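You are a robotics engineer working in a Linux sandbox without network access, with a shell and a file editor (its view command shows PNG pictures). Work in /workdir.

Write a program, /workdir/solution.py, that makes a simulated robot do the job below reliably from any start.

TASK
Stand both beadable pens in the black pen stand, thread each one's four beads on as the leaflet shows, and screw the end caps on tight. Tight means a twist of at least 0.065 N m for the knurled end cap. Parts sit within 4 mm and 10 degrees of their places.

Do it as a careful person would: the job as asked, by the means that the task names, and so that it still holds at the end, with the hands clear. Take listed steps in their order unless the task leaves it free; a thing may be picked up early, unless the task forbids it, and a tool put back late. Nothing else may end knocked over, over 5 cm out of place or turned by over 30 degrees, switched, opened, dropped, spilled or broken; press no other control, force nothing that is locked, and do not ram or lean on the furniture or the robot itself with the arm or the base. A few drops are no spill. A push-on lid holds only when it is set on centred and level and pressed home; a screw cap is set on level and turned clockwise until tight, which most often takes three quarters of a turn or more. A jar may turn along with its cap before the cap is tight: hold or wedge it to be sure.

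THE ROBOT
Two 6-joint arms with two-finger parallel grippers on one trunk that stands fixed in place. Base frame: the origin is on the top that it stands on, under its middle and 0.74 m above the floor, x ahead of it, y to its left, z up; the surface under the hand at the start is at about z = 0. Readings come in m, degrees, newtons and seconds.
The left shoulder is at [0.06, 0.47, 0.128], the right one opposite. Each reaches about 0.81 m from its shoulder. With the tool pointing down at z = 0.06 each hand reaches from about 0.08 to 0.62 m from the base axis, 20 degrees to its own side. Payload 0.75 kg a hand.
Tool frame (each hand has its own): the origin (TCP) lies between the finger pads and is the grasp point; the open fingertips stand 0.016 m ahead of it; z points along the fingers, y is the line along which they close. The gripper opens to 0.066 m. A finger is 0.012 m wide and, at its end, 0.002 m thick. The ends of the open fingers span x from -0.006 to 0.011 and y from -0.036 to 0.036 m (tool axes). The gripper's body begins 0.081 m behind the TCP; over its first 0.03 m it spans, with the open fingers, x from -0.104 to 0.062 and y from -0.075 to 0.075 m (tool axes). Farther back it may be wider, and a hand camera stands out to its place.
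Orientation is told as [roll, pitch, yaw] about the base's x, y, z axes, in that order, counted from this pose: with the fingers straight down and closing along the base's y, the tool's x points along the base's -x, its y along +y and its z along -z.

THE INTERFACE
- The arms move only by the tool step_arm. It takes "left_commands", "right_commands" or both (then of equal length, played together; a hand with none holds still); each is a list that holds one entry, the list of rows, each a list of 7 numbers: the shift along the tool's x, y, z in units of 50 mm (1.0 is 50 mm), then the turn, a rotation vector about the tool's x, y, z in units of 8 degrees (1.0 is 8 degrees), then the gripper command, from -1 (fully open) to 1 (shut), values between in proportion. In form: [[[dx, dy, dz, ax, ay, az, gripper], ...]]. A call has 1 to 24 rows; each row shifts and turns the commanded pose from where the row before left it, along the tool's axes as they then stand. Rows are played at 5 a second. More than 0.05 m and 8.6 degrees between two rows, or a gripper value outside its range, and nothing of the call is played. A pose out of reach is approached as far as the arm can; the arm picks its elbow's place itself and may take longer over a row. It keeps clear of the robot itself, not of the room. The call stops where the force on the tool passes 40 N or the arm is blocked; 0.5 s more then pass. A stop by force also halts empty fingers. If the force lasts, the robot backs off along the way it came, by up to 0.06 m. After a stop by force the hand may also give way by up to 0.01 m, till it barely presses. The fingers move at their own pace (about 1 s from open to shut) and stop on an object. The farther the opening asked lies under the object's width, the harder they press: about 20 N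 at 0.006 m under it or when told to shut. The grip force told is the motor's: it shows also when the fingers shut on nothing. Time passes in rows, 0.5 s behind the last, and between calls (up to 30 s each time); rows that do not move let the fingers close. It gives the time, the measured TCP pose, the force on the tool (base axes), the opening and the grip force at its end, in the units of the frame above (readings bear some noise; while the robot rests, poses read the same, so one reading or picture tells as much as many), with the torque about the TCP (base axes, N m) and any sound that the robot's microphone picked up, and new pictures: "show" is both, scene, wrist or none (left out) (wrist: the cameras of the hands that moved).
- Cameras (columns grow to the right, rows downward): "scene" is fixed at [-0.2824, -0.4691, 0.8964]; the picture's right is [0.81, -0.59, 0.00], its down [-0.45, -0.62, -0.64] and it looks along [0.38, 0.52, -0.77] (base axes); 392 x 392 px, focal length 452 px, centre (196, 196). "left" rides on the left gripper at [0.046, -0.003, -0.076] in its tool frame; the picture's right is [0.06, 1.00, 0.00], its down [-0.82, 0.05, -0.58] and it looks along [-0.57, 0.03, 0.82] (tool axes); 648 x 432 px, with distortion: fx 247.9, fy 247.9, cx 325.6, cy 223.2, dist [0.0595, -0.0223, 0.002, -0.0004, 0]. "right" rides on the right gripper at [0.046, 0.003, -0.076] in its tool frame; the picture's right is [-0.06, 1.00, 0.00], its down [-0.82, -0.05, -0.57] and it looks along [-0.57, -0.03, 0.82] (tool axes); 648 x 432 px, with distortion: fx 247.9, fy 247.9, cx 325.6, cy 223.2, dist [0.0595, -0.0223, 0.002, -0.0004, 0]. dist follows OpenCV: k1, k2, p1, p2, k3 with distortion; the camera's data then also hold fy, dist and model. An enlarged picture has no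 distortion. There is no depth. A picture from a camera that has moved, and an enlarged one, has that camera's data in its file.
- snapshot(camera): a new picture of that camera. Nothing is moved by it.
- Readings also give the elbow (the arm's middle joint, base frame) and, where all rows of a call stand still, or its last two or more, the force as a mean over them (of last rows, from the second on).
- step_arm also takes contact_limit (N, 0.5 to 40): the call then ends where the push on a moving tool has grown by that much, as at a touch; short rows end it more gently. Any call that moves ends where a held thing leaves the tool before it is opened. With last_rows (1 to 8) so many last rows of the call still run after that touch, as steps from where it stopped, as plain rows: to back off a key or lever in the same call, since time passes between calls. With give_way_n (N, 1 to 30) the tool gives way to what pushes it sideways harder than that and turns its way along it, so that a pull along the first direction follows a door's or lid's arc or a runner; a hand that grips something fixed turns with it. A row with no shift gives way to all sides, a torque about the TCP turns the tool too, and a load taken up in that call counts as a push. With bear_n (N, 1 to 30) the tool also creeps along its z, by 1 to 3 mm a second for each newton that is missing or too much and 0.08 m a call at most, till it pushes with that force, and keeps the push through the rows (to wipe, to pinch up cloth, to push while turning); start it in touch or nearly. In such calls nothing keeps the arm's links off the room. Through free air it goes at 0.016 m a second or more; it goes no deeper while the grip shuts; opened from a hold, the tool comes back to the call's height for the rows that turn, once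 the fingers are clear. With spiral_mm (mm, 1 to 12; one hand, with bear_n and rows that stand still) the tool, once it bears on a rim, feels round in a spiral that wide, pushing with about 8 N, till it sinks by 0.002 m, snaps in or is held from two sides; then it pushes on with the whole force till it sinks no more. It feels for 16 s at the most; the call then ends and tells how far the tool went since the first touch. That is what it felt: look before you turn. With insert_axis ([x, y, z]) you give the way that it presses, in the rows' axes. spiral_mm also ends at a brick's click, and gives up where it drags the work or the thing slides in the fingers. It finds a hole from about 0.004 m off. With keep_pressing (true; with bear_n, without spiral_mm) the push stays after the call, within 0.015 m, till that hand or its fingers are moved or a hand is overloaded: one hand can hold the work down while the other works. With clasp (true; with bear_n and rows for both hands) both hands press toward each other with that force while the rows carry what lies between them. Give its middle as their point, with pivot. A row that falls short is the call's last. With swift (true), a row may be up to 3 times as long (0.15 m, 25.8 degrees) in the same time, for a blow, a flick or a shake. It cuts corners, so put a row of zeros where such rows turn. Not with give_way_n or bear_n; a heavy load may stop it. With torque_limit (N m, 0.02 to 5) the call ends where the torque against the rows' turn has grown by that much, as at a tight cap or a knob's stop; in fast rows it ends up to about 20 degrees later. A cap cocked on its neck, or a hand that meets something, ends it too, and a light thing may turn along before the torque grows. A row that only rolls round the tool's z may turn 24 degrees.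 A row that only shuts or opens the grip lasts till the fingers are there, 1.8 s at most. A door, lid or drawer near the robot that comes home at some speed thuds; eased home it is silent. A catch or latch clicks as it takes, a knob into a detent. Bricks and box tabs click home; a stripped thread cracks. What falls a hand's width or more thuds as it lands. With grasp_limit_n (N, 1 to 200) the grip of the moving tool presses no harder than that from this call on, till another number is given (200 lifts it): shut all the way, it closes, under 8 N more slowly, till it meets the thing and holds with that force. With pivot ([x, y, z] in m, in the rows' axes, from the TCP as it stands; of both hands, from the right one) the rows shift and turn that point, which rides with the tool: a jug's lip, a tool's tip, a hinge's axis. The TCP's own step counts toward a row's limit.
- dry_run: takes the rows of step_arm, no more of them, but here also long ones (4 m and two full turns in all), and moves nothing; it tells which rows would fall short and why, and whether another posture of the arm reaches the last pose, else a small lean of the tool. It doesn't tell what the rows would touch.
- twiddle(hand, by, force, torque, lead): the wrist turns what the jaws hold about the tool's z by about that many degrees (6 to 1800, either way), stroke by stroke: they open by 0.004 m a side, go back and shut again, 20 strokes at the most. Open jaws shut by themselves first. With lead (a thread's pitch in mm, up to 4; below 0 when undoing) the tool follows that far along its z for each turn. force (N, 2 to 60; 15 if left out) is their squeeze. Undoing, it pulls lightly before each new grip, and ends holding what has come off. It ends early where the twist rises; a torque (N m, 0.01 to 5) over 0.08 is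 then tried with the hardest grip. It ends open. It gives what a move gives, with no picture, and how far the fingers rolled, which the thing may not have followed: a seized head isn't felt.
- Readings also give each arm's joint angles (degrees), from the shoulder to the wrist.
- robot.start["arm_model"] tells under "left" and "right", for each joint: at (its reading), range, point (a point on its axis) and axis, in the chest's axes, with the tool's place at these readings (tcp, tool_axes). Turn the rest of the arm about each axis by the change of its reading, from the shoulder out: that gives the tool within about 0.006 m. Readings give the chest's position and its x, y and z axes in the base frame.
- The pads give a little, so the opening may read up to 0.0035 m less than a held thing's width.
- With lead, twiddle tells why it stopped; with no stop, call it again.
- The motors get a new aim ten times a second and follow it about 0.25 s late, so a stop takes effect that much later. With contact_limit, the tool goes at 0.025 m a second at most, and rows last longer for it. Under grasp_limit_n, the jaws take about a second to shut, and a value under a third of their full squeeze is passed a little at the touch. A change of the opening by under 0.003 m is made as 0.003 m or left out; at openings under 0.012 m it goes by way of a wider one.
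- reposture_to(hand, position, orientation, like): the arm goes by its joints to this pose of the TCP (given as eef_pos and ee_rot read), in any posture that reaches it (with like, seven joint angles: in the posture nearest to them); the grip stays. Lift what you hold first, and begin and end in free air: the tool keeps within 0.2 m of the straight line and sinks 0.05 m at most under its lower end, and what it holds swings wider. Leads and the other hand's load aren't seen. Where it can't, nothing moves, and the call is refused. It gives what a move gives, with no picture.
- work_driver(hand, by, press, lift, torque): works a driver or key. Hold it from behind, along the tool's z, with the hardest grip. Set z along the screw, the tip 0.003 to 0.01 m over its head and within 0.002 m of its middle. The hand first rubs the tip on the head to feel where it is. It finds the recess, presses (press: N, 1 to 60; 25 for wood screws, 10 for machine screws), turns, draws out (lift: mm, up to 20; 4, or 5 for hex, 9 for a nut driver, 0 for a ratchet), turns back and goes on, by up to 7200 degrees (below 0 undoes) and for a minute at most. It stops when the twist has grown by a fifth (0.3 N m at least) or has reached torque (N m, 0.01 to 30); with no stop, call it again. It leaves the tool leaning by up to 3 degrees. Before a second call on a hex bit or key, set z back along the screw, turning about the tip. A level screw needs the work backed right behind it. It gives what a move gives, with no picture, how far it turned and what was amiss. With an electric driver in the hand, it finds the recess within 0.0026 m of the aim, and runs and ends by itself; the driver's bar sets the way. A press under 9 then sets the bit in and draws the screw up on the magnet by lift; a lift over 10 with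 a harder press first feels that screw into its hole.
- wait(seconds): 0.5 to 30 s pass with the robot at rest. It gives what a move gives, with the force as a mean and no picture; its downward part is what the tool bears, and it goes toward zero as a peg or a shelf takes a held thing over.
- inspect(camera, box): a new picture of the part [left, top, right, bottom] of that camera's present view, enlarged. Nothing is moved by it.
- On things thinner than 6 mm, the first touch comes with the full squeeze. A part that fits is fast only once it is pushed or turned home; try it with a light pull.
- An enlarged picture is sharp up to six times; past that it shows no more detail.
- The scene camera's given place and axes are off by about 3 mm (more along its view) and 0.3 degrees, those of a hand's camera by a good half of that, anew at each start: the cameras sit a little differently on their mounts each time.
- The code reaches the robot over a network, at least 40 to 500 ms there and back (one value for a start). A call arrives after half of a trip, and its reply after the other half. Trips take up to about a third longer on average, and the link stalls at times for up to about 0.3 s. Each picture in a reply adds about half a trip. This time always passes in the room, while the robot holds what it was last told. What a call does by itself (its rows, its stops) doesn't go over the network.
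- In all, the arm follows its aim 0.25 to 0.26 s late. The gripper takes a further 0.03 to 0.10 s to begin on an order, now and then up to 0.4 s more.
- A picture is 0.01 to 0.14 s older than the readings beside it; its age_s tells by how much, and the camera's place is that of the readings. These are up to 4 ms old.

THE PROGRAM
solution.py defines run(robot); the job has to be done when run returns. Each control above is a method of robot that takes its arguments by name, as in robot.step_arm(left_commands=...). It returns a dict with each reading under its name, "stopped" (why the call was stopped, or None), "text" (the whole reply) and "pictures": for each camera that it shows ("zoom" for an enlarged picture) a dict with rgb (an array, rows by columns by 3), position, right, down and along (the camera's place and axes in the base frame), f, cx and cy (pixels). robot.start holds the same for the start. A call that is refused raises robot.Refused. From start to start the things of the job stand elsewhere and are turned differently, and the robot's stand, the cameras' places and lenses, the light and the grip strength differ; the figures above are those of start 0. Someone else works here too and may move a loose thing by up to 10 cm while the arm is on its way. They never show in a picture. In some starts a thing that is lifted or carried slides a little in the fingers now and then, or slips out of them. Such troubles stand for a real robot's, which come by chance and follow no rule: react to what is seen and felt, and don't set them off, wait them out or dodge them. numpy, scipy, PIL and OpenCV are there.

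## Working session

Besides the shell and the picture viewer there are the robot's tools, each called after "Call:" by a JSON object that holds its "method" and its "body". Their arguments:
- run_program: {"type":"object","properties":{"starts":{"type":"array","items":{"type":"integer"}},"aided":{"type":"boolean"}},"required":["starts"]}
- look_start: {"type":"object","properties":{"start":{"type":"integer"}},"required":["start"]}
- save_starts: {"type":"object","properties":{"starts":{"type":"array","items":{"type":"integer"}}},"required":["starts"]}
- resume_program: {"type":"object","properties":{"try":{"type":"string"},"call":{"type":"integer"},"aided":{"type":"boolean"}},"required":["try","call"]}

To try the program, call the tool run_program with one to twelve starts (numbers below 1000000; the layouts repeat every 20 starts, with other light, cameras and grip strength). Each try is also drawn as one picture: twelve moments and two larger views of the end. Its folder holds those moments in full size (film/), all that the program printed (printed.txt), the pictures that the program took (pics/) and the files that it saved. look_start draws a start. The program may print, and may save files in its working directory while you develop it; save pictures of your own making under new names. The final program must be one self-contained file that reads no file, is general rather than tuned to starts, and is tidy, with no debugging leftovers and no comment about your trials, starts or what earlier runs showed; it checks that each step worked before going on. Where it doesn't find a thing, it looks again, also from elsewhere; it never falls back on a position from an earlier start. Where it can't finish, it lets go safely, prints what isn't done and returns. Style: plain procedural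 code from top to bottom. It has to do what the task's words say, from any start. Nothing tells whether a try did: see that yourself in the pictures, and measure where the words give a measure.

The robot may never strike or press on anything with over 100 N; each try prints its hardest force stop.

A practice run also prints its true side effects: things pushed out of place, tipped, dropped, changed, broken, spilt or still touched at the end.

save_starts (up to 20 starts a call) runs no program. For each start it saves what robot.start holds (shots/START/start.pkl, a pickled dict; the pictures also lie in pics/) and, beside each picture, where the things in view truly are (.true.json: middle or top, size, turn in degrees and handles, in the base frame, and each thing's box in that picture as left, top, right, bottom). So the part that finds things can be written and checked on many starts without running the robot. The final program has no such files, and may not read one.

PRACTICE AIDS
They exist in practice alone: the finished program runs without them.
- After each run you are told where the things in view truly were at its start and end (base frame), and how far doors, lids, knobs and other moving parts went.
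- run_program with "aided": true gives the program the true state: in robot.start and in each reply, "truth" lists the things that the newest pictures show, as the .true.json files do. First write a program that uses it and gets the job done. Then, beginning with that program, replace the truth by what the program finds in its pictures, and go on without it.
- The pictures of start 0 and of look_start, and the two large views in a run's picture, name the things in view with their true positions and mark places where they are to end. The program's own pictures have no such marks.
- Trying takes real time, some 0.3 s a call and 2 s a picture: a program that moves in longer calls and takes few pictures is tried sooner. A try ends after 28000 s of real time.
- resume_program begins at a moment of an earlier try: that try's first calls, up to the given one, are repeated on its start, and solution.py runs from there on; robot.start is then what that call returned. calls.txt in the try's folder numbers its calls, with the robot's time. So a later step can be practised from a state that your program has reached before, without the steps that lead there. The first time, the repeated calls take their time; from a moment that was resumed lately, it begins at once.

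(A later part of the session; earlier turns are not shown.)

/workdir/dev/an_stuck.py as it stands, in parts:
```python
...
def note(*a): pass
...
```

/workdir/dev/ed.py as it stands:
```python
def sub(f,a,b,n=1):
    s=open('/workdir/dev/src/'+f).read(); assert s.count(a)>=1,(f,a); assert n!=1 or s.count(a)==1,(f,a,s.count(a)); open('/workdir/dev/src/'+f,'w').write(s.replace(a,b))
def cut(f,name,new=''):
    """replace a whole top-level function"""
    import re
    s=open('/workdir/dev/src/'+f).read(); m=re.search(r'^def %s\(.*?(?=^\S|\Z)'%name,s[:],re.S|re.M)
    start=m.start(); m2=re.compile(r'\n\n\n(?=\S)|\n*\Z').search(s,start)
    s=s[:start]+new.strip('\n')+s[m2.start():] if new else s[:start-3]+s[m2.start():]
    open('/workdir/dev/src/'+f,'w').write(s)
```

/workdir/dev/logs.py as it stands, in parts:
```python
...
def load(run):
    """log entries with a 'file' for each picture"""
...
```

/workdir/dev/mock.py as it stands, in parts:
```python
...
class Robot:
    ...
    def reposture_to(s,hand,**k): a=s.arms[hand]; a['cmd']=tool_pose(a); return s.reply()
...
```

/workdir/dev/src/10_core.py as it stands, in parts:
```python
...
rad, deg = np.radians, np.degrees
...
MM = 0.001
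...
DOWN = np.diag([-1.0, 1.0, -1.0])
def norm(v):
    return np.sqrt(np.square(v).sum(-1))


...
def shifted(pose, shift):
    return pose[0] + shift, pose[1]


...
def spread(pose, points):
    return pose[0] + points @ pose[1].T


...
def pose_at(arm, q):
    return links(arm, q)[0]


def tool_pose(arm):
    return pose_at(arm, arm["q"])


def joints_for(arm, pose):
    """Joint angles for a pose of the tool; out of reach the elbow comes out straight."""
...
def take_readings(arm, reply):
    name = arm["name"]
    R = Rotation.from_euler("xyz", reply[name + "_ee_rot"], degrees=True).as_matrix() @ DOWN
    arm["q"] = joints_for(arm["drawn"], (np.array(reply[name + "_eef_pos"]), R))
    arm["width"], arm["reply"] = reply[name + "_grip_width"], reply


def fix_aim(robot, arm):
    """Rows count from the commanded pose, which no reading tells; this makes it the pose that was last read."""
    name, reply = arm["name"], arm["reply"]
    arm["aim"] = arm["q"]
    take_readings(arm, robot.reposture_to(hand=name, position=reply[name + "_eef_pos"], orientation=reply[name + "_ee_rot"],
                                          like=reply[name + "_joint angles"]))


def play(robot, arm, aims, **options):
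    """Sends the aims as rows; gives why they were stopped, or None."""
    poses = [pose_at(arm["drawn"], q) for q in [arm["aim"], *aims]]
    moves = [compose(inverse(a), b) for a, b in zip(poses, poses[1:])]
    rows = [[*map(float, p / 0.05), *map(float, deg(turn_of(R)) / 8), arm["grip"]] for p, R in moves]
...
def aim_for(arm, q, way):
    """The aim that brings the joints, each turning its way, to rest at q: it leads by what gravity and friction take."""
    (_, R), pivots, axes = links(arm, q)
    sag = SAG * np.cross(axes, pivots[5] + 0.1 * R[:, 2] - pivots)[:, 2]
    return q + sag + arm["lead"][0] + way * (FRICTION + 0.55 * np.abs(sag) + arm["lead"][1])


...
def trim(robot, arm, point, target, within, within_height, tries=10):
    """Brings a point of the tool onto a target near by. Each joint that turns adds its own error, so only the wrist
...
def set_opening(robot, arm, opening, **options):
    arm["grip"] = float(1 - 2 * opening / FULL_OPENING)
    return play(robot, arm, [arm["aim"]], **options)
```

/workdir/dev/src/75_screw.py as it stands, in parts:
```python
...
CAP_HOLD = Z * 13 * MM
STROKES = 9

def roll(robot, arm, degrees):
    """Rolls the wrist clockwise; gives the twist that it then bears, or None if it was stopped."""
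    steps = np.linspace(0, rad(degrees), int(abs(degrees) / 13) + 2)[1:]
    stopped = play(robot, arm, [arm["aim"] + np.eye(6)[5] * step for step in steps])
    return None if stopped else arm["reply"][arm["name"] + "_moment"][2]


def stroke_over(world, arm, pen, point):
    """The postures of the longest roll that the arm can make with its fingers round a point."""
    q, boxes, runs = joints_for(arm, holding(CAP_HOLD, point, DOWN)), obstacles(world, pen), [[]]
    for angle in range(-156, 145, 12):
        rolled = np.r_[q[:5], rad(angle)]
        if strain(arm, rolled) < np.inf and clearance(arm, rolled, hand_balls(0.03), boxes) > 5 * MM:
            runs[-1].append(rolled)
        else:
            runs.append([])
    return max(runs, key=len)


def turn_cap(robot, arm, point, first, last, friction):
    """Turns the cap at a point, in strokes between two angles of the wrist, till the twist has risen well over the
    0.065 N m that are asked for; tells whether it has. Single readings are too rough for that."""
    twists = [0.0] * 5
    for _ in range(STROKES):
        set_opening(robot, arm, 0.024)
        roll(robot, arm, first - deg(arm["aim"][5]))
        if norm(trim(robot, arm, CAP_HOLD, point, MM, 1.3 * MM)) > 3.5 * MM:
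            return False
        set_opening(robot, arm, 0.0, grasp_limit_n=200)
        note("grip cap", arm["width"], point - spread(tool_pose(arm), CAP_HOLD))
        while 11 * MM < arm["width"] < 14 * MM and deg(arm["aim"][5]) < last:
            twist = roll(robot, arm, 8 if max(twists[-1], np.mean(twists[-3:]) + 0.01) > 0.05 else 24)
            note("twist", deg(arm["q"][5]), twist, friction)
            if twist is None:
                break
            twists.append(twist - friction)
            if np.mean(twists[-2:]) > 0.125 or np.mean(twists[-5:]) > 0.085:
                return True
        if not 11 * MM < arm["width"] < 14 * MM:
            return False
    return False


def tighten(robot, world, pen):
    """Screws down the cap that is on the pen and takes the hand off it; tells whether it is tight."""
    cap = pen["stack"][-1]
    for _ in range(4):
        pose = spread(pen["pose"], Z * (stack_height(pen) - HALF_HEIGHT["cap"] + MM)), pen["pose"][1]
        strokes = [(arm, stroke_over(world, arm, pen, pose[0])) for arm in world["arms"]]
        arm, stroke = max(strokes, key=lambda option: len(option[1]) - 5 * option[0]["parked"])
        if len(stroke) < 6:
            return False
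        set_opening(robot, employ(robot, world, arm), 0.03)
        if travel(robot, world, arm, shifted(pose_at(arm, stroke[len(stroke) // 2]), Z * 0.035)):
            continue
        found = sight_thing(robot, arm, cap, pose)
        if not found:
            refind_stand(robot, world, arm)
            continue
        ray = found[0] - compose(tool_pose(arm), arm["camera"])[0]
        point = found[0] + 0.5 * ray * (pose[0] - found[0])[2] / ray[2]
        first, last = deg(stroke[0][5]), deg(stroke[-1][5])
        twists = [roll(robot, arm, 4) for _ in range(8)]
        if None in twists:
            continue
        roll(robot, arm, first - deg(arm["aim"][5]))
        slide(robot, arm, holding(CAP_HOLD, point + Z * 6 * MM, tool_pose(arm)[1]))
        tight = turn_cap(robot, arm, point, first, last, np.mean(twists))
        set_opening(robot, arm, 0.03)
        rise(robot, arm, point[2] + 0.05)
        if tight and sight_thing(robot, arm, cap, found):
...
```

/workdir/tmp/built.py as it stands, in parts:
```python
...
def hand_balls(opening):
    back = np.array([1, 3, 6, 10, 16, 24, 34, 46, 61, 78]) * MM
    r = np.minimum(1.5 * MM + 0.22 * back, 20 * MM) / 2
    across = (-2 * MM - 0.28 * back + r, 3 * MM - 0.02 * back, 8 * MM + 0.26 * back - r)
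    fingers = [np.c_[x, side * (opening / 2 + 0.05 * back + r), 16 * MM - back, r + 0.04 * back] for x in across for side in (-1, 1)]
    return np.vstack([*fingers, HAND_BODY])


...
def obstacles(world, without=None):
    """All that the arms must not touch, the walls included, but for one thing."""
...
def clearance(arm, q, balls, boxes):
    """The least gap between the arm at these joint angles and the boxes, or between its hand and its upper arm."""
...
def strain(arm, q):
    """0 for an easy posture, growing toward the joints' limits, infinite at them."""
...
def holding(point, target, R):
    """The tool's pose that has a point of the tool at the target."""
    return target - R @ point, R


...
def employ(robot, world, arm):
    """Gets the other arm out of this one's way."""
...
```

```bash
cd /workdir/dev; cp -r src src_v6; cat > /tmp/e.py <<'E'
from ed import *
cut('10_core.py','fix_aim','''def fix_aim(robot, arm):
    """Rows count from the commanded pose, which no reading tells and which a stop changes. This sets it anew, to
    what keeps the arm where it is."""
    name, arm["aim"] = arm["name"], aim_for(arm, arm["q"], 0)
    p, R = pose_at(arm["drawn"], arm["aim"])
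    angles = Rotation.from_matrix(R @ DOWN).as_euler("xyz", degrees=True)
    try:
        take_readings(arm, robot.reposture_to(hand=name, position=p.tolist(), orientation=angles.tolist(),
                                              like=arm["reply"][name + "_joint angles"]))
    except robot.Refused:
        note("refused", name)
''')
sub('10_core.py','''            arm["aim"] = arm["q"]
            return reply''','''            fix_aim(robot, arm)
            return reply''')
sub('60_handle.py','''    employ(robot, world, arm)
    set_opening(robot, arm, opening)
    found = not travel''','''    fix_aim(robot, employ(robot, world, arm))
    set_opening(robot, arm, opening)
    found = not travel''')
cut('75_screw.py','stroke_over','''def stroke_over(world, arm, pen, point):
    """The postures of the longest roll that the arm can make with its fingers round a point."""
    q, boxes, runs = joints_for(arm, holding(CAP_HOLD, point, DOWN)), obstacles(world, pen), [[]]
    for angle in range(-156, 145, 12):
        rolled = np.r_[q[:5], rad(angle)]
        if strain(arm, rolled) < np.inf and clearance(arm, rolled, hand_balls(0.03), boxes) > 5 * MM:
            runs[-1].append(rolled)
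        else:
            runs.append([])
    return max(runs, key=len)


def ease_of(arm, stroke):
    """How well an arm suits a stroke: the longer the better, and the elbow should stay bent on the way in and out."""
    if len(stroke) < 6:
        return -np.inf
    elbow = deg(joints_for(arm, shifted(pose_at(arm, stroke[0]), Z * 0.035))[2])
    return len(stroke) - 5 * arm["parked"] - 0.4 * max(45 - elbow, 0)
''')
cut('75_screw.py','turn_cap','''def turn_cap(robot, arm, point, first, last, friction):
    """Turns the cap at a point, in strokes between two angles of the wrist, till the twist has risen well over the
    0.065 N m that are asked for; tells whether it has. Single readings are too rough for that. A stroke also ends
    where the pads begin to slide off."""
    twists = [0.0] * 8
    for _ in range(STROKES):
        set_opening(robot, arm, 0.024)
        roll(robot, arm, first - deg(arm["aim"][5]))
        if norm(trim(robot, arm, CAP_HOLD, point, MM, 1.3 * MM)) > 3.5 * MM:
            return False
        set_opening(robot, arm, 0.0, grasp_limit_n=200)
        note("grip cap", arm["width"], point - spread(tool_pose(arm), CAP_HOLD))
        width = arm["width"]
        if not 11 * MM < width < 14 * MM:
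            return False
        while deg(arm["aim"][5]) < last:
            twist = roll(robot, arm, 8 if max(twists[-1], np.mean(twists[-3:]) + 0.01) > 0.05 else 24)
            note("twist", deg(arm["q"][5]), twist, friction)
            if twist is None or arm["width"] < width - 0.6 * MM:
                break
            twists.append(twist - friction)
            if any(np.mean(twists[-count:]) > least for count, least in ((2, 0.125), (5, 0.085), (8, 0.072))):
                return True
    return False
''')
sub('75_screw.py','STROKES = 9','STROKES = 10')
sub('75_screw.py','''        arm, stroke = max(strokes, key=lambda option: len(option[1]) - 5 * option[0]["parked"])
''','''        arm, stroke = max(strokes, key=lambda option: ease_of(*option))
''')
sub('75_screw.py','''[roll(robot, arm, 4) for _ in range(8)]''','''[roll(robot, arm, 3) for _ in range(14)]''')
E
PYTHONPATH=. python3 /tmp/e.py; sh build.sh; python3 - <<'E'
import sys; sys.path.insert(0,'/workdir/dev')
from logs import *
import os
# how far the width falls within normal strokes
worst=[]
for r in sorted(os.listdir('/workdir/runs')):
    if r[:3] in('039','041'):
        L=load(r); w0=None
        for i,e in enumerate(L):
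            if e[0]=='note' and e[1][0]=='grip cap': w0=e[1][1]; worst.append([0,r,i])
            if e[0]=='note' and e[1][0]=='twist':
                n='left' if 'left_commands' in L[i-1][1] else 'right'
                worst[-1][0]=max(worst[-1][0],round((w0-L[i-1][2][n+'_grip_width'])*1000,1))
print(len(worst),sorted(worst)[-14:])
E
```

```text
unused [] lines 1929
167 [[0.4, '041_start1012', 1608], [0.4, '041_start1014', 1404], [0.4, '041_start1018', 1222], [0.4, '041_start1021', 1104], [0.4, '041_start1021', 1179], [0.4, '041_start1023', 1058], [0.4, '041_start1023', 1242], [0.5, '039_start1001', 1188], [0.5, '039_start1005', 1114], [0.6, '041_start1020', 1524], [4.3, '041_start1020', 1263], [5.0, '041_start1020', 1193], [5.0, '041_start1020', 1225], [12.9, '041_start1020', 1137]]
```

Call:
{"method": "run_program", "body": {"starts": [1015,1020,1006,1024,1025,1026,1027,1028,1029,1031,1032,1035], "aided": true}}

```text
start 1015: the program ran to its end; ended at 937 s after 736 calls; force stops 0; side effects: none; picture: runs/042_start1015/film.png
truly, at the start (base frame, m): black pen stand middle [0.3, 0.01, 0.024], turned -88.0 degrees; purple round bead middle [0.343, -0.243, 0.014], turned 148.0 degrees; gold spacer bead middle [0.395, 0.131, 0.007], turned -42.0 degrees; white faceted bead middle [0.289, -0.151, 0.013], turned -111.0 degrees; red round bead middle [0.327, 0.131, 0.014], turned 58.0 degrees; teal beadable pen middle [0.358, -0.195, 0.078], turned -90.0 degrees; blue round bead middle [0.309, 0.168, 0.014], turned -176.0 degrees; yellow faceted bead middle [0.195, 0.266, 0.007], turned 20.0 degrees; silver spacer bead middle [0.204, -0.242, 0.007], turned -21.0 degrees; green round bead middle [0.379, -0.127, 0.014], turned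 -179.0 degrees; knurled end cap middle [0.258, 0.139, 0.013], turned 45.0 degrees; knurled end cap middle [0.194, -0.165, 0.007], turned 83.0 degrees; bead board middle [0.3, -0.195, 0.025], turned -90.0 degrees; bead board middle [0.3, 0.185, 0.025], turned -90.0 degrees; beaded pens leaflet middle [0.56, -0.104, 0.133], turned -103.0 degrees; pink t-shirt middle [0.562, -0.461, 0.026], its own corners (two of the hem, then the upper outer ends) [[0.58, -0.468, 0.001], [0.546, -0.41, 0.001], [0.524, -0.374, 0.005], [0.629, -0.534, 0.001]], the middle of its top edge [0.561, -0.346, 0.001], 24% lying open
truly, at the end (base frame, m): black pen stand middle [0.299, 0.01, 0.024], turned -88.0 degrees; pink beadable pen middle [0.298, 0.05, 0.076], turned -1.0 degrees; purple round bead middle [0.298, 0.05, 0.089], turned 27.0 degrees; gold spacer bead middle [0.298, 0.05, 0.101], turned -172.0 degrees; white faceted bead middle [0.298, 0.05, 0.112], turned 135.0 degrees; red round bead middle [0.298, 0.05, 0.127], turned -91.0 degrees; teal beadable pen middle [0.3, -0.03, 0.076], turned -90.0 degrees; blue round bead middle [0.3, -0.03, 0.089], turned 36.0 degrees; yellow faceted bead middle [0.3, -0.03, 0.104], turned 118.0 degrees; green round bead middle [0.3, -0.03, 0.127], turned 119.0 degrees; knurled end cap middle [0.298, 0.05, 0.142], turned -115.0 degrees; knurled end cap middle [0.3, -0.03, 0.142], turned -63.0 degrees; bead board middle [0.298, -0.196, 0.025], turned -90.0 degrees; pink t-shirt middle [0.562, -0.461, 0.026], its own corners (two of the hem, then the upper outer ends) [[0.58, -0.468, 0.001], [0.546, -0.41, 0.001], [0.524, -0.374, 0.005], [0.629, -0.534, 0.001]], the middle of its top edge [0.561, -0.346, 0.001], 24% lying open; bead board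 middle [0.299, 0.186, 0.025], turned -90.0 degrees
Both pens are beaded and their caps are tight.

start 1020: the program ran to its end; ended at 1093 s after 735 calls; force stops 0; side effects: none; picture: runs/042_start1020/film.png
truly, at the start (base frame, m): black pen stand middle [0.121, 0.001, 0.024], turned -95.0 degrees; pink beadable pen middle [0.158, 0.185, 0.078], turned -90.0 degrees; purple round bead middle [0.113, -0.216, 0.014], turned -174.0 degrees; white faceted bead middle [0.182, -0.121, 0.013], turned -64.0 degrees; teal beadable pen middle [0.158, -0.195, 0.078], turned -90.0 degrees; silver spacer bead middle [0.121, -0.258, 0.01], turned -110.0 degrees; green round bead middle [0.0, -0.159, 0.008], turned -26.0 degrees; knurled end cap middle [0.055, 0.15, 0.013], turned 29.0 degrees; knurled end cap middle [0.014, -0.26, 0.013], turned 138.0 degrees; pink t-shirt middle [0.362, -0.461, 0.026], its own corners (two of the hem, then the upper outer ends) [[0.38, -0.468, 0.001], [0.346, -0.41, 0.001], [0.324, -0.374, 0.005], [0.429, -0.534, 0.001]], the middle of its top edge [0.362, -0.346, 0.001], 24% lying open; bead board middle [0.1, -0.195, 0.025], turned -90.0 degrees; bead board middle [0.1, 0.185, 0.025], turned -90.0 degrees
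truly, at the end (base frame, m): black pen stand middle [0.121, 0.001, 0.024], turned -95.0 degrees; pink beadable pen middle [0.125, 0.041, 0.076], turned 175.0 degrees; purple round bead middle [0.125, 0.04, 0.089], turned 98.0 degrees; gold spacer bead middle [0.125, 0.041, 0.101], turned -71.0 degrees; white faceted bead middle [0.125, 0.041, 0.112], turned -12.0 degrees; red round bead middle [0.125, 0.041, 0.127], turned -1.0 degrees; teal beadable pen middle [0.118, -0.039, 0.076], turned -95.0 degrees; blue round bead middle [0.118, -0.039, 0.089], turned 22.0 degrees; yellow faceted bead middle [0.118, -0.039, 0.104], turned 156.0 degrees; green round bead middle [0.118, -0.039, 0.127], turned 62.0 degrees; knurled end cap middle [0.118, -0.039, 0.142], turned -161.0 degrees; knurled end cap middle [0.125, 0.041, 0.142], turned -40.0 degrees; pink t-shirt middle [0.362, -0.461, 0.026], its own corners (two of the hem, then the upper outer ends) [[0.38, -0.468, 0.001], [0.346, -0.41, 0.001], [0.324, -0.374, 0.005], [0.429, -0.534, 0.001]], the middle of its top edge [0.362, -0.346, 0.001], 24% lying open; bead board middle [0.099, -0.196, 0.025], turned -90.0 degrees; bead board middle [0.098, 0.185, 0.025], turned -90.0 degrees
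Both pens are beaded and their caps are tight.

start 1006: the program ran to its end; ended at 1008 s after 805 calls; force stops 0; side effects: none; picture: runs/042_start1006/film.png
truly, at the start (base frame, m): black pen stand middle [0.221, -0.011, 0.024], turned -87.0 degrees; pink beadable pen middle [0.258, 0.185, 0.078], turned -90.0 degrees; purple round bead middle [0.116, -0.245, 0.014], turned -79.0 degrees; gold spacer bead middle [0.237, 0.222, 0.01], turned -164.0 degrees; white faceted bead middle [0.13, -0.153, 0.013], turned 34.0 degrees; red round bead middle [0.203, 0.202, 0.014], turned -21.0 degrees; teal beadable pen middle [0.258, -0.195, 0.078], turned -90.0 degrees; blue round bead middle [0.165, 0.192, 0.014], turned 94.0 degrees; yellow faceted bead middle [0.189, 0.274, 0.007], turned 106.0 degrees; silver spacer bead middle [0.217, -0.106, 0.007], turned -5.0 degrees; green round bead middle [0.272, -0.149, 0.014], turned -35.0 degrees; knurled end cap middle [0.231, 0.094, 0.007], turned 3.0 degrees; knurled end cap middle [0.101, -0.214, 0.007], turned -178.0 degrees; beaded pens leaflet middle [0.432, -0.111, 0.133], turned -93.0 degrees; bead board middle [0.2, -0.195, 0.025], turned -90.0 degrees; bead board middle [0.2, 0.185, 0.025], turned -90.0 degrees
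truly, at the end (base frame, m): black pen stand middle [0.222, -0.011, 0.024], turned -86.0 degrees; pink beadable pen middle [0.219, 0.029, 0.076], turned -176.0 degrees; purple round bead middle [0.22, 0.029, 0.089], turned 41.0 degrees; gold spacer bead middle [0.22, 0.029, 0.101], turned -165.0 degrees; white faceted bead middle [0.22, 0.029, 0.112], turned -90.0 degrees; red round bead middle [0.22, 0.029, 0.127], turned -48.0 degrees; teal beadable pen middle [0.224, -0.051, 0.076], turned -89.0 degrees; yellow faceted bead middle [0.225, -0.05, 0.104], turned -102.0 degrees; green round bead middle [0.225, -0.05, 0.127], turned 90.0 degrees; knurled end cap middle [0.224, -0.051, 0.142], turned -26.0 degrees; knurled end cap middle [0.219, 0.029, 0.142], turned 63.0 degrees; pink t-shirt middle [0.462, -0.461, 0.026], its own corners (two of the hem, then the upper outer ends) [[0.48, -0.468, 0.001], [0.446, -0.41, 0.001], [0.424, -0.374, 0.005], [0.529, -0.534, 0.001]], the middle of its top edge [0.461, -0.346, 0.001], 24% lying open; bead board middle [0.2, -0.2, 0.025], turned -91.0 degrees; bead board middle [0.2, 0.186, 0.025], turned -90.0 degrees
Both pens are beaded and their caps are tight.

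start 1024: the program ran to its end; ended at 1138 s after 864 calls; force stops 0; side effects: none; picture: runs/042_start1024/film.png
truly, at the start (base frame, m): black pen stand middle [0.265, -0.04, 0.024], turned -84.0 degrees; pink beadable pen middle [0.308, 0.135, 0.078], turned -90.0 degrees; purple round bead middle [0.276, -0.216, 0.014], turned 7.0 degrees; gold spacer bead middle [0.344, 0.222, 0.004], turned -157.0 degrees; white faceted bead middle [0.299, -0.305, 0.013], turned -113.0 degrees; red round bead middle [0.292, 0.066, 0.014], turned -163.0 degrees; teal beadable pen middle [0.308, -0.245, 0.078], turned -90.0 degrees; blue round bead middle [0.244, 0.093, 0.014], turned 112.0 degrees; yellow faceted bead middle [0.163, 0.16, 0.013], turned 61.0 degrees; silver spacer bead middle [0.311, -0.198, 0.01], turned -104.0 degrees; green round bead middle [0.255, -0.286, 0.014], turned -68.0 degrees; knurled end cap middle [0.342, 0.043, 0.007], turned -139.0 degrees; knurled end cap middle [0.144, -0.221, 0.007], turned -82.0 degrees; beaded pens leaflet middle [0.505, -0.024, 0.133], turned -83.0 degrees; bead board middle [0.25, 0.135, 0.025], turned -90.0 degrees; bead board middle [0.25, -0.245, 0.025], turned -90.0 degrees
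truly, at the end (base frame, m): black pen stand middle [0.265, -0.04, 0.024], turned -84.0 degrees; pink beadable pen middle [0.261, 0.0, 0.076], turned -178.0 degrees; purple round bead middle [0.261, 0.0, 0.089], turned 136.0 degrees; gold spacer bead middle [0.261, 0.0, 0.101], turned -75.0 degrees; white faceted bead middle [0.261, 0.0, 0.112], turned 127.0 degrees; red round bead middle [0.262, 0.0, 0.127], turned -85.0 degrees; teal beadable pen middle [0.269, -0.08, 0.076], turned 2.0 degrees; blue round bead middle [0.269, -0.08, 0.089], turned 68.0 degrees; silver spacer bead middle [0.269, -0.08, 0.115], turned 27.0 degrees; green round bead middle [0.269, -0.08, 0.127], turned -15.0 degrees; knurled end cap middle [0.261, 0.0, 0.142], turned -66.0 degrees; knurled end cap middle [0.269, -0.08, 0.142], turned 116.0 degrees; pink t-shirt middle [0.512, -0.511, 0.026], its own corners (two of the hem, then the upper outer ends) [[0.53, -0.518, 0.001], [0.496, -0.46, 0.001], [0.474, -0.424, 0.005], [0.579, -0.584, 0.001]], the middle of its top edge [0.512, -0.396, 0.001], 24% lying open; bead board middle [0.249, -0.246, 0.025], turned -90.0 degrees; bead board middle [0.247, 0.136, 0.025], turned -89.0 degrees
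Both pens are beaded and their caps are tight.

start 1025: the program ran to its end; ended at 1136 s after 792 calls; force stops 0; side effects: none; picture: runs/042_start1025/film.png
truly, at the start (base frame, m): black pen stand middle [0.227, -0.051, 0.024], turned -76.0 degrees; pink beadable pen middle [0.258, 0.135, 0.078], turned -90.0 degrees; purple round bead middle [0.204, -0.292, 0.014], turned 116.0 degrees; gold spacer bead middle [0.28, 0.057, 0.01], turned 148.0 degrees; white faceted bead middle [0.145, -0.273, 0.013], turned -112.0 degrees; red round bead middle [0.246, 0.194, 0.014], turned 43.0 degrees; teal beadable pen middle [0.258, -0.245, 0.078], turned -90.0 degrees; blue round bead middle [0.172, 0.178, 0.014], turned 59.0 degrees; yellow faceted bead middle [0.191, 0.246, 0.007], turned -112.0 degrees; silver spacer bead middle [0.152, -0.199, 0.01], turned 115.0 degrees; green round bead middle [0.252, -0.313, 0.014], turned 28.0 degrees; knurled end cap middle [0.301, 0.113, 0.007], turned -87.0 degrees; knurled end cap middle [0.091, -0.27, 0.007], turned 77.0 degrees; beaded pens leaflet middle [0.454, -0.147, 0.133], turned -97.0 degrees; bead board middle [0.2, 0.135, 0.025], turned -90.0 degrees; bead board middle [0.2, -0.245, 0.025], turned -90.0 degrees
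truly, at the end (base frame, m): black pen stand middle [0.227, -0.051, 0.024], turned -76.0 degrees; pink beadable pen middle [0.218, -0.012, 0.076], turned -167.0 degrees; purple round bead middle [0.218, -0.012, 0.089], turned 86.0 degrees; gold spacer bead middle [0.218, -0.013, 0.101], turned 175.0 degrees; white faceted bead middle [0.219, -0.012, 0.112], turned -131.0 degrees; red round bead middle [0.219, -0.013, 0.127], turned 169.0 degrees; teal beadable pen middle [0.237, -0.09, 0.076], turned -76.0 degrees; yellow faceted bead middle [0.236, -0.09, 0.104], turned 40.0 degrees; green round bead middle [0.237, -0.091, 0.127], turned 34.0 degrees; knurled end cap middle [0.237, -0.09, 0.142], turned -172.0 degrees; knurled end cap middle [0.218, -0.012, 0.142], turned 83.0 degrees; pink t-shirt middle [0.462, -0.511, 0.026], its own corners (two of the hem, then the upper outer ends) [[0.48, -0.518, 0.001], [0.446, -0.46, 0.001], [0.424, -0.424, 0.005], [0.529, -0.584, 0.001]], the middle of its top edge [0.462, -0.396, 0.001], 24% lying open; bead board middle [0.2, -0.246, 0.025], turned -90.0 degrees; beaded pens leaflet middle [0.454, -0.147, 0.133], turned -97.0 degrees
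Both pens are beaded and their caps are tight.

start 1026: the program ran to its end; ended at 1448 s after 902 calls; force stops 0; side effects: none; picture: runs/042_start1026/film.png
truly, at the start (base frame, m): black pen stand middle [0.221, -0.011, 0.024], turned -87.0 degrees; pink beadable pen middle [0.258, 0.185, 0.078], turned -90.0 degrees; purple round bead middle [0.116, -0.245, 0.014], turned -79.0 degrees; gold spacer bead middle [0.237, 0.222, 0.01], turned -164.0 degrees; white faceted bead middle [0.13, -0.153, 0.013], turned 34.0 degrees; red round bead middle [0.203, 0.202, 0.014], turned -21.0 degrees; teal beadable pen middle [0.258, -0.195, 0.078], turned -90.0 degrees; blue round bead middle [0.165, 0.192, 0.014], turned 94.0 degrees; yellow faceted bead middle [0.189, 0.274, 0.007], turned 106.0 degrees; green round bead middle [0.272, -0.149, 0.014], turned -35.0 degrees; knurled end cap middle [0.231, 0.094, 0.007], turned 3.0 degrees; knurled end cap middle [0.101, -0.214, 0.007], turned -178.0 degrees; beaded pens leaflet middle [0.432, -0.111, 0.133], turned -93.0 degrees; pink t-shirt middle [0.462, -0.461, 0.026], its own corners (two of the hem, then the upper outer ends) [[0.48, -0.468, 0.001], [0.446, -0.41, 0.001], [0.424, -0.374, 0.005], [0.529, -0.534, 0.001]], the middle of its top edge [0.462, -0.346, 0.001], 24% lying open; bead board middle [0.2, 0.185, 0.025], turned -90.0 degrees; bead board middle [0.2, -0.195, 0.025], turned -90.0 degrees
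truly, at the end (base frame, m): black pen stand middle [0.221, -0.011, 0.024], turned -87.0 degrees; pink beadable pen middle [0.219, 0.029, 0.076], turned 180.0 degrees; purple round bead middle [0.219, 0.028, 0.089], turned 175.0 degrees; gold spacer bead middle [0.219, 0.028, 0.101], turned -162.0 degrees; white faceted bead middle [0.219, 0.028, 0.112], turned 133.0 degrees; red round bead middle [0.219, 0.028, 0.127], turned -16.0 degrees; teal beadable pen middle [0.224, -0.051, 0.076], turned -90.0 degrees; green round bead middle [0.224, -0.052, 0.127], turned 106.0 degrees; knurled end cap middle [0.224, -0.051, 0.142], turned -28.0 degrees; knurled end cap middle [0.219, 0.029, 0.142], turned 40.0 degrees; pink t-shirt middle [0.462, -0.461, 0.026], its own corners (two of the hem, then the upper outer ends) [[0.48, -0.468, 0.001], [0.446, -0.41, 0.001], [0.424, -0.374, 0.005], [0.529, -0.534, 0.001]], the middle of its top edge [0.462, -0.346, 0.001], 24% lying open; bead board middle [0.2, -0.198, 0.025], turned -90.0 degrees; bead board middle [0.201, 0.186, 0.025], turned -90.0 degrees
Both pens are beaded and their caps are tight.

start 1027: the program ran to its end; ended at 1175 s after 841 calls; force stops 0; side effects: none; picture: runs/042_start1027/film.png
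truly, at the start (base frame, m): black pen stand middle [0.157, 0.002, 0.024], turned -88.0 degrees; pink beadable pen middle [0.208, 0.185, 0.078], turned -90.0 degrees; purple round bead middle [0.083, -0.319, 0.008], turned -4.0 degrees; white faceted bead middle [0.17, -0.123, 0.013], turned -90.0 degrees; red round bead middle [0.082, 0.25, 0.014], turned 128.0 degrees; teal beadable pen middle [0.208, -0.195, 0.078], turned -90.0 degrees; blue round bead middle [0.267, 0.197, 0.008], turned 156.0 degrees; yellow faceted bead middle [0.073, 0.17, 0.013], turned -166.0 degrees; silver spacer bead middle [0.234, -0.137, 0.01], turned -42.0 degrees; green round bead middle [0.198, -0.295, 0.008], turned 85.0 degrees; knurled end cap middle [0.25, 0.099, 0.007], turned 167.0 degrees; knurled end cap middle [0.098, -0.19, 0.013], turned 98.0 degrees; beaded pens leaflet middle [0.429, -0.057, 0.133], turned -89.0 degrees; bead board middle [0.15, 0.185, 0.025], turned -90.0 degrees; pink t-shirt middle [0.412, -0.461, 0.026], its own corners (two of the hem, then the upper outer ends) [[0.43, -0.468, 0.001], [0.396, -0.41, 0.001], [0.374, -0.374, 0.005], [0.479, -0.534, 0.001]], the middle of its top edge [0.412, -0.346, 0.001], 24% lying open; bead board middle [0.15, -0.195, 0.025], turned -90.0 degrees
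truly, at the end (base frame, m): black pen stand middle [0.157, 0.002, 0.024], turned -88.0 degrees; pink beadable pen middle [0.156, 0.042, 0.076], turned -177.0 degrees; purple round bead middle [0.156, 0.042, 0.089], turned 35.0 degrees; gold spacer bead middle [0.156, 0.042, 0.101], turned -91.0 degrees; white faceted bead middle [0.156, 0.042, 0.112], turned -176.0 degrees; red round bead middle [0.156, 0.042, 0.127], turned 126.0 degrees; teal beadable pen middle [0.159, -0.038, 0.076], turned -91.0 degrees; blue round bead middle [0.159, -0.038, 0.089], turned 106.0 degrees; yellow faceted bead middle [0.158, -0.038, 0.104], turned -63.0 degrees; green round bead middle [0.159, -0.038, 0.127], turned -2.0 degrees; knurled end cap middle [0.159, -0.038, 0.142], turned 132.0 degrees; knurled end cap middle [0.156, 0.042, 0.142], turned -67.0 degrees; pink t-shirt middle [0.412, -0.461, 0.026], its own corners (two of the hem, then the upper outer ends) [[0.43, -0.468, 0.001], [0.396, -0.41, 0.001], [0.374, -0.374, 0.005], [0.479, -0.534, 0.001]], the middle of its top edge [0.412, -0.346, 0.001], 24% lying open; bead board middle [0.149, -0.196, 0.025], turned -91.0 degrees; bead board middle [0.149, 0.189, 0.025], turned -89.0 degrees
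Both pens are beaded and their caps are tight.

start 1028: the program ran to its end; ended at 969 s after 739 calls; force stops 0; side effects: none; picture: runs/042_start1028/film.png
truly, at the start (base frame, m): black pen stand middle [0.222, -0.006, 0.024], turned -87.0 degrees; pink beadable pen middle [0.258, 0.185, 0.078], turned -90.0 degrees; gold spacer bead middle [0.277, 0.263, 0.01], turned 100.0 degrees; white faceted bead middle [0.219, -0.284, 0.007], turned 44.0 degrees; red round bead middle [0.117, 0.225, 0.014], turned 62.0 degrees; teal beadable pen middle [0.258, -0.195, 0.078], turned -90.0 degrees; blue round bead middle [0.215, 0.279, 0.008], turned -40.0 degrees; yellow faceted bead middle [0.227, 0.152, 0.013], turned 171.0 degrees; green round bead middle [0.19, -0.222, 0.014], turned 112.0 degrees; knurled end cap middle [0.248, 0.097, 0.007], turned -18.0 degrees; knurled end cap middle [0.144, -0.217, 0.013], turned -96.0 degrees; beaded pens leaflet middle [0.46, 0.044, 0.133], turned -79.0 degrees; pink t-shirt middle [0.462, -0.461, 0.026], its own corners (two of the hem, then the upper outer ends) [[0.48, -0.468, 0.001], [0.446, -0.41, 0.001], [0.424, -0.374, 0.005], [0.529, -0.534, 0.001]], the middle of its top edge [0.462, -0.346, 0.001], 24% lying open; bead board middle [0.2, 0.185, 0.025], turned -90.0 degrees; bead board middle [0.2, -0.195, 0.025], turned -90.0 degrees
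truly, at the end (base frame, m): black pen stand middle [0.223, -0.006, 0.024], turned -88.0 degrees; pink beadable pen middle [0.221, 0.034, 0.076], turned 180.0 degrees; purple round bead middle [0.222, 0.034, 0.089], turned -133.0 degrees; gold spacer bead middle [0.222, 0.034, 0.101], turned 73.0 degrees; white faceted bead middle [0.222, 0.034, 0.112], turned -155.0 degrees; red round bead middle [0.222, 0.034, 0.127], turned 70.0 degrees; teal beadable pen middle [0.224, -0.046, 0.076], turned -180.0 degrees; blue round bead middle [0.225, -0.046, 0.089], turned 18.0 degrees; yellow faceted bead middle [0.224, -0.046, 0.104], turned 75.0 degrees; silver spacer bead middle [0.224, -0.046, 0.115], turned -58.0 degrees; green round bead middle [0.224, -0.046, 0.127], turned 28.0 degrees; knurled end cap middle [0.224, -0.046, 0.142], turned 16.0 degrees; knurled end cap middle [0.221, 0.034, 0.142], turned -17.0 degrees; pink t-shirt middle [0.462, -0.461, 0.026], its own corners (two of the hem, then the upper outer ends) [[0.48, -0.468, 0.001], [0.446, -0.41, 0.001], [0.424, -0.374, 0.005], [0.529, -0.534, 0.001]], the middle of its top edge [0.462, -0.346, 0.001], 24% lying open; bead board middle [0.199, -0.198, 0.025], turned -90.0 degrees; bead board middle [0.199, 0.186, 0.025], turned -90.0 degrees
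Both pens are beaded and their caps are tight.

start 1029: the program ran to its end; ended at 1134 s after 888 calls; force stops 0; side effects: none; picture: runs/042_start1029/film.png
truly, at the start (base frame, m): black pen stand middle [0.177, 0.004, 0.024], turned -99.0 degrees; pink beadable pen middle [0.208, 0.185, 0.078], turned -90.0 degrees; purple round bead middle [0.234, -0.264, 0.014], turned -78.0 degrees; white faceted bead middle [0.173, -0.18, 0.013], turned 130.0 degrees; red round bead middle [0.13, 0.26, 0.014], turned -173.0 degrees; teal beadable pen middle [0.208, -0.195, 0.078], turned -90.0 degrees; blue round bead middle [0.133, 0.199, 0.014], turned -172.0 degrees; yellow faceted bead middle [0.229, 0.275, 0.007], turned 164.0 degrees; silver spacer bead middle [0.12, -0.28, 0.007], turned 171.0 degrees; green round bead middle [0.2, -0.12, 0.014], turned -146.0 degrees; knurled end cap middle [0.228, 0.121, 0.013], turned 112.0 degrees; knurled end cap middle [0.051, -0.249, 0.007], turned -111.0 degrees; pink t-shirt middle [0.412, -0.461, 0.026], its own corners (two of the hem, then the upper outer ends) [[0.43, -0.468, 0.001], [0.396, -0.41, 0.001], [0.374, -0.374, 0.005], [0.479, -0.534, 0.001]], the middle of its top edge [0.412, -0.346, 0.001], 24% lying open; bead board middle [0.15, -0.195, 0.025], turned -90.0 degrees; bead board middle [0.15, 0.185, 0.025], turned -90.0 degrees; beaded pens leaflet middle [0.427, 0.044, 0.133], turned -102.0 degrees
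truly, at the end (base frame, m): black pen stand middle [0.177, 0.004, 0.024], turned -99.0 degrees; pink beadable pen middle [0.183, 0.043, 0.076], turned 169.0 degrees; purple round bead middle [0.183, 0.043, 0.089], turned 94.0 degrees; gold spacer bead middle [0.183, 0.043, 0.101], turned -34.0 degrees; white faceted bead middle [0.184, 0.043, 0.112], turned -129.0 degrees; red round bead middle [0.184, 0.043, 0.127], turned 175.0 degrees; teal beadable pen middle [0.171, -0.036, 0.076], turned 168.0 degrees; knurled end cap middle [0.171, -0.036, 0.142], turned 117.0 degrees; knurled end cap middle [0.183, 0.043, 0.142], turned 114.0 degrees; pink t-shirt middle [0.412, -0.461, 0.025], its own corners (two of the hem, then the upper outer ends) [[0.43, -0.468, 0.001], [0.396, -0.41, 0.001], [0.374, -0.374, 0.004], [0.479, -0.534, 0.001]], the middle of its top edge [0.412, -0.344, 0.001], 24% lying open; bead board middle [0.15, -0.195, 0.025], turned -90.0 degrees; bead board middle [0.146, 0.186, 0.025], turned -88.0 degrees
Both pens are beaded and their caps are tight.

start 1031: the program ran to its end; ended at 1005 s after 743 calls; force stops 0; side effects: none; picture: runs/042_start1031/film.png
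truly, at the start (base frame, m): black pen stand middle [0.214, -0.047, 0.024], turned -88.0 degrees; pink beadable pen middle [0.258, 0.135, 0.078], turned -90.0 degrees; purple round bead middle [0.194, -0.209, 0.014], turned -49.0 degrees; gold spacer bead middle [0.289, 0.108, 0.01], turned 5.0 degrees; white faceted bead middle [0.178, -0.247, 0.013], turned -147.0 degrees; teal beadable pen middle [0.258, -0.245, 0.078], turned -90.0 degrees; yellow faceted bead middle [0.231, 0.098, 0.013], turned -58.0 degrees; silver spacer bead middle [0.298, -0.272, 0.004], turned -167.0 degrees; green round bead middle [0.15, -0.208, 0.014], turned 51.0 degrees; knurled end cap middle [0.193, 0.175, 0.013], turned -105.0 degrees; knurled end cap middle [0.14, -0.297, 0.013], turned -90.0 degrees; pink t-shirt middle [0.462, -0.511, 0.026], its own corners (two of the hem, then the upper outer ends) [[0.48, -0.518, 0.001], [0.446, -0.46, 0.001], [0.424, -0.424, 0.005], [0.529, -0.584, 0.001]], the middle of its top edge [0.462, -0.396, 0.001], 24% lying open; bead board middle [0.2, -0.245, 0.025], turned -90.0 degrees; folded teal t-shirt middle [0.396, 0.828, 0.031], turned -89.0 degrees; folded purple t-shirt middle [0.403, 0.829, 0.01], turned -91.0 degrees; bead board middle [0.2, 0.135, 0.025], turned -90.0 degrees
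truly, at the end (base frame, m): black pen stand middle [0.214, -0.047, 0.024], turned -88.0 degrees; pink beadable pen middle [0.213, -0.007, 0.076], turned -179.0 degrees; purple round bead middle [0.213, -0.007, 0.089], turned 114.0 degrees; gold spacer bead middle [0.213, -0.007, 0.101], turned 125.0 degrees; white faceted bead middle [0.213, -0.007, 0.112], turned 89.0 degrees; red round bead middle [0.213, -0.007, 0.127], turned 170.0 degrees; teal beadable pen middle [0.215, -0.087, 0.076], turned -91.0 degrees; blue round bead middle [0.215, -0.088, 0.089], turned -109.0 degrees; yellow faceted bead middle [0.215, -0.087, 0.104], turned -54.0 degrees; silver spacer bead middle [0.215, -0.087, 0.115], turned 79.0 degrees; green round bead middle [0.215, -0.087, 0.127], turned -47.0 degrees; knurled end cap middle [0.213, -0.007, 0.142], turned 76.0 degrees; knurled end cap middle [0.215, -0.087, 0.142], turned 95.0 degrees; pink t-shirt middle [0.462, -0.511, 0.026], its own corners (two of the hem, then the upper outer ends) [[0.48, -0.518, 0.001], [0.446, -0.46, 0.001], [0.424, -0.424, 0.005], [0.529, -0.584, 0.001]], the middle of its top edge [0.462, -0.396, 0.001], 24% lying open; bead board middle [0.198, -0.248, 0.025], turned -90.0 degrees
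Both pens are beaded and their caps are tight.

start 1032: the program ran to its end; ended at 1162 s after 887 calls; force stops 0; side effects: none; picture: runs/042_start1032/film.png
truly, at the start (base frame, m): black pen stand middle [0.215, -0.001, 0.024], turned -94.0 degrees; pink beadable pen middle [0.258, 0.185, 0.078], turned -90.0 degrees; purple round bead middle [0.174, -0.143, 0.014], turned -94.0 degrees; white faceted bead middle [0.285, -0.288, 0.008], turned -124.0 degrees; red round bead middle [0.211, 0.221, 0.014], turned 124.0 degrees; teal beadable pen middle [0.258, -0.195, 0.078], turned -90.0 degrees; blue round bead middle [0.283, 0.119, 0.014], turned 177.0 degrees; yellow faceted bead middle [0.248, 0.145, 0.013], turned 157.0 degrees; silver spacer bead middle [0.282, -0.152, 0.01], turned -10.0 degrees; green round bead middle [0.168, -0.192, 0.014], turned -176.0 degrees; knurled end cap middle [0.298, 0.192, 0.007], turned 147.0 degrees; knurled end cap middle [0.096, -0.267, 0.007], turned 95.0 degrees; pink t-shirt middle [0.462, -0.461, 0.026], its own corners (two of the hem, then the upper outer ends) [[0.48, -0.468, 0.001], [0.446, -0.41, 0.001], [0.424, -0.374, 0.005], [0.529, -0.534, 0.001]], the middle of its top edge [0.461, -0.346, 0.001], 24% lying open; bead board middle [0.2, -0.195, 0.025], turned -90.0 degrees; bead board middle [0.2, 0.185, 0.025], turned -90.0 degrees
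truly, at the end (base frame, m): black pen stand middle [0.214, -0.001, 0.024], turned -94.0 degrees; pink beadable pen middle [0.218, 0.039, 0.076], turned 171.0 degrees; purple round bead middle [0.217, 0.04, 0.089], turned 131.0 degrees; gold spacer bead middle [0.218, 0.04, 0.101], turned -14.0 degrees; white faceted bead middle [0.218, 0.04, 0.112], turned 30.0 degrees; red round bead middle [0.218, 0.04, 0.127], turned 18.0 degrees; teal beadable pen middle [0.211, -0.041, 0.076], turned -99.0 degrees; blue round bead middle [0.211, -0.041, 0.089], turned -73.0 degrees; yellow faceted bead middle [0.212, -0.04, 0.104], turned 28.0 degrees; green round bead middle [0.211, -0.04, 0.127], turned 86.0 degrees; knurled end cap middle [0.218, 0.039, 0.142], turned -5.0 degrees; knurled end cap middle [0.211, -0.041, 0.142], turned 130.0 degrees; pink t-shirt middle [0.462, -0.461, 0.026], its own corners (two of the hem, then the upper outer ends) [[0.48, -0.468, 0.001], [0.446, -0.41, 0.001], [0.424, -0.374, 0.005], [0.529, -0.534, 0.001]], the middle of its top edge [0.461, -0.346, 0.001], 24% lying open; bead board middle [0.198, -0.196, 0.025], turned -90.0 degrees; bead board middle [0.199, 0.187, 0.025], turned -91.0 degrees
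Both pens are beaded and their caps are tight.

start 1035: the program ran to its end; ended at 1085 s after 801 calls; force stops 0; side effects: none; picture: runs/042_start1035/film.png
truly, at the start (base frame, m): black pen stand middle [0.3, 0.01, 0.024], turned -88.0 degrees; pink beadable pen middle [0.358, 0.185, 0.078], turned -90.0 degrees; purple round bead middle [0.343, -0.243, 0.014], turned 148.0 degrees; gold spacer bead middle [0.395, 0.131, 0.007], turned -42.0 degrees; white faceted bead middle [0.289, -0.151, 0.013], turned -111.0 degrees; red round bead middle [0.327, 0.131, 0.014], turned 58.0 degrees; teal beadable pen middle [0.358, -0.195, 0.078], turned -90.0 degrees; blue round bead middle [0.309, 0.168, 0.014], turned -176.0 degrees; yellow faceted bead middle [0.195, 0.266, 0.007], turned 20.0 degrees; silver spacer bead middle [0.204, -0.241, 0.007], turned -21.0 degrees; green round bead middle [0.379, -0.127, 0.014], turned -179.0 degrees; knurled end cap middle [0.258, 0.139, 0.013], turned 45.0 degrees; knurled end cap middle [0.194, -0.165, 0.007], turned 83.0 degrees; bead board middle [0.3, 0.185, 0.025], turned -90.0 degrees; bead board middle [0.3, -0.195, 0.025], turned -90.0 degrees; beaded pens leaflet middle [0.56, -0.104, 0.133], turned -103.0 degrees
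truly, at the end (base frame, m): black pen stand middle [0.3, 0.01, 0.024], turned -88.0 degrees; pink beadable pen middle [0.298, 0.05, 0.076], turned 178.0 degrees; purple round bead middle [0.299, 0.05, 0.089], turned -110.0 degrees; gold spacer bead middle [0.299, 0.05, 0.101], turned -166.0 degrees; white faceted bead middle [0.299, 0.05, 0.112], turned -14.0 degrees; red round bead middle [0.299, 0.05, 0.127], turned 158.0 degrees; teal beadable pen middle [0.301, -0.03, 0.076], turned -88.0 degrees; blue round bead middle [0.301, -0.03, 0.089], turned 36.0 degrees; yellow faceted bead middle [0.301, -0.03, 0.104], turned 82.0 degrees; silver spacer bead middle [0.301, -0.03, 0.115], turned -144.0 degrees; green round bead middle [0.301, -0.03, 0.127], turned 125.0 degrees; knurled end cap middle [0.298, 0.05, 0.142], turned -92.0 degrees; knurled end cap middle [0.301, -0.03, 0.142], turned -58.0 degrees; bead board middle [0.299, -0.195, 0.025], turned -90.0 degrees; pink t-shirt middle [0.562, -0.461, 0.026], its own corners (two of the hem, then the upper outer ends) [[0.58, -0.468, 0.001], [0.546, -0.41, 0.001], [0.524, -0.374, 0.005], [0.629, -0.534, 0.001]], the middle of its top edge [0.562, -0.346, 0.001], 24% lying open; bead board middle [0.299, 0.186, 0.025], turned -90.0 degrees
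Both pens are beaded and their caps are tight.
```

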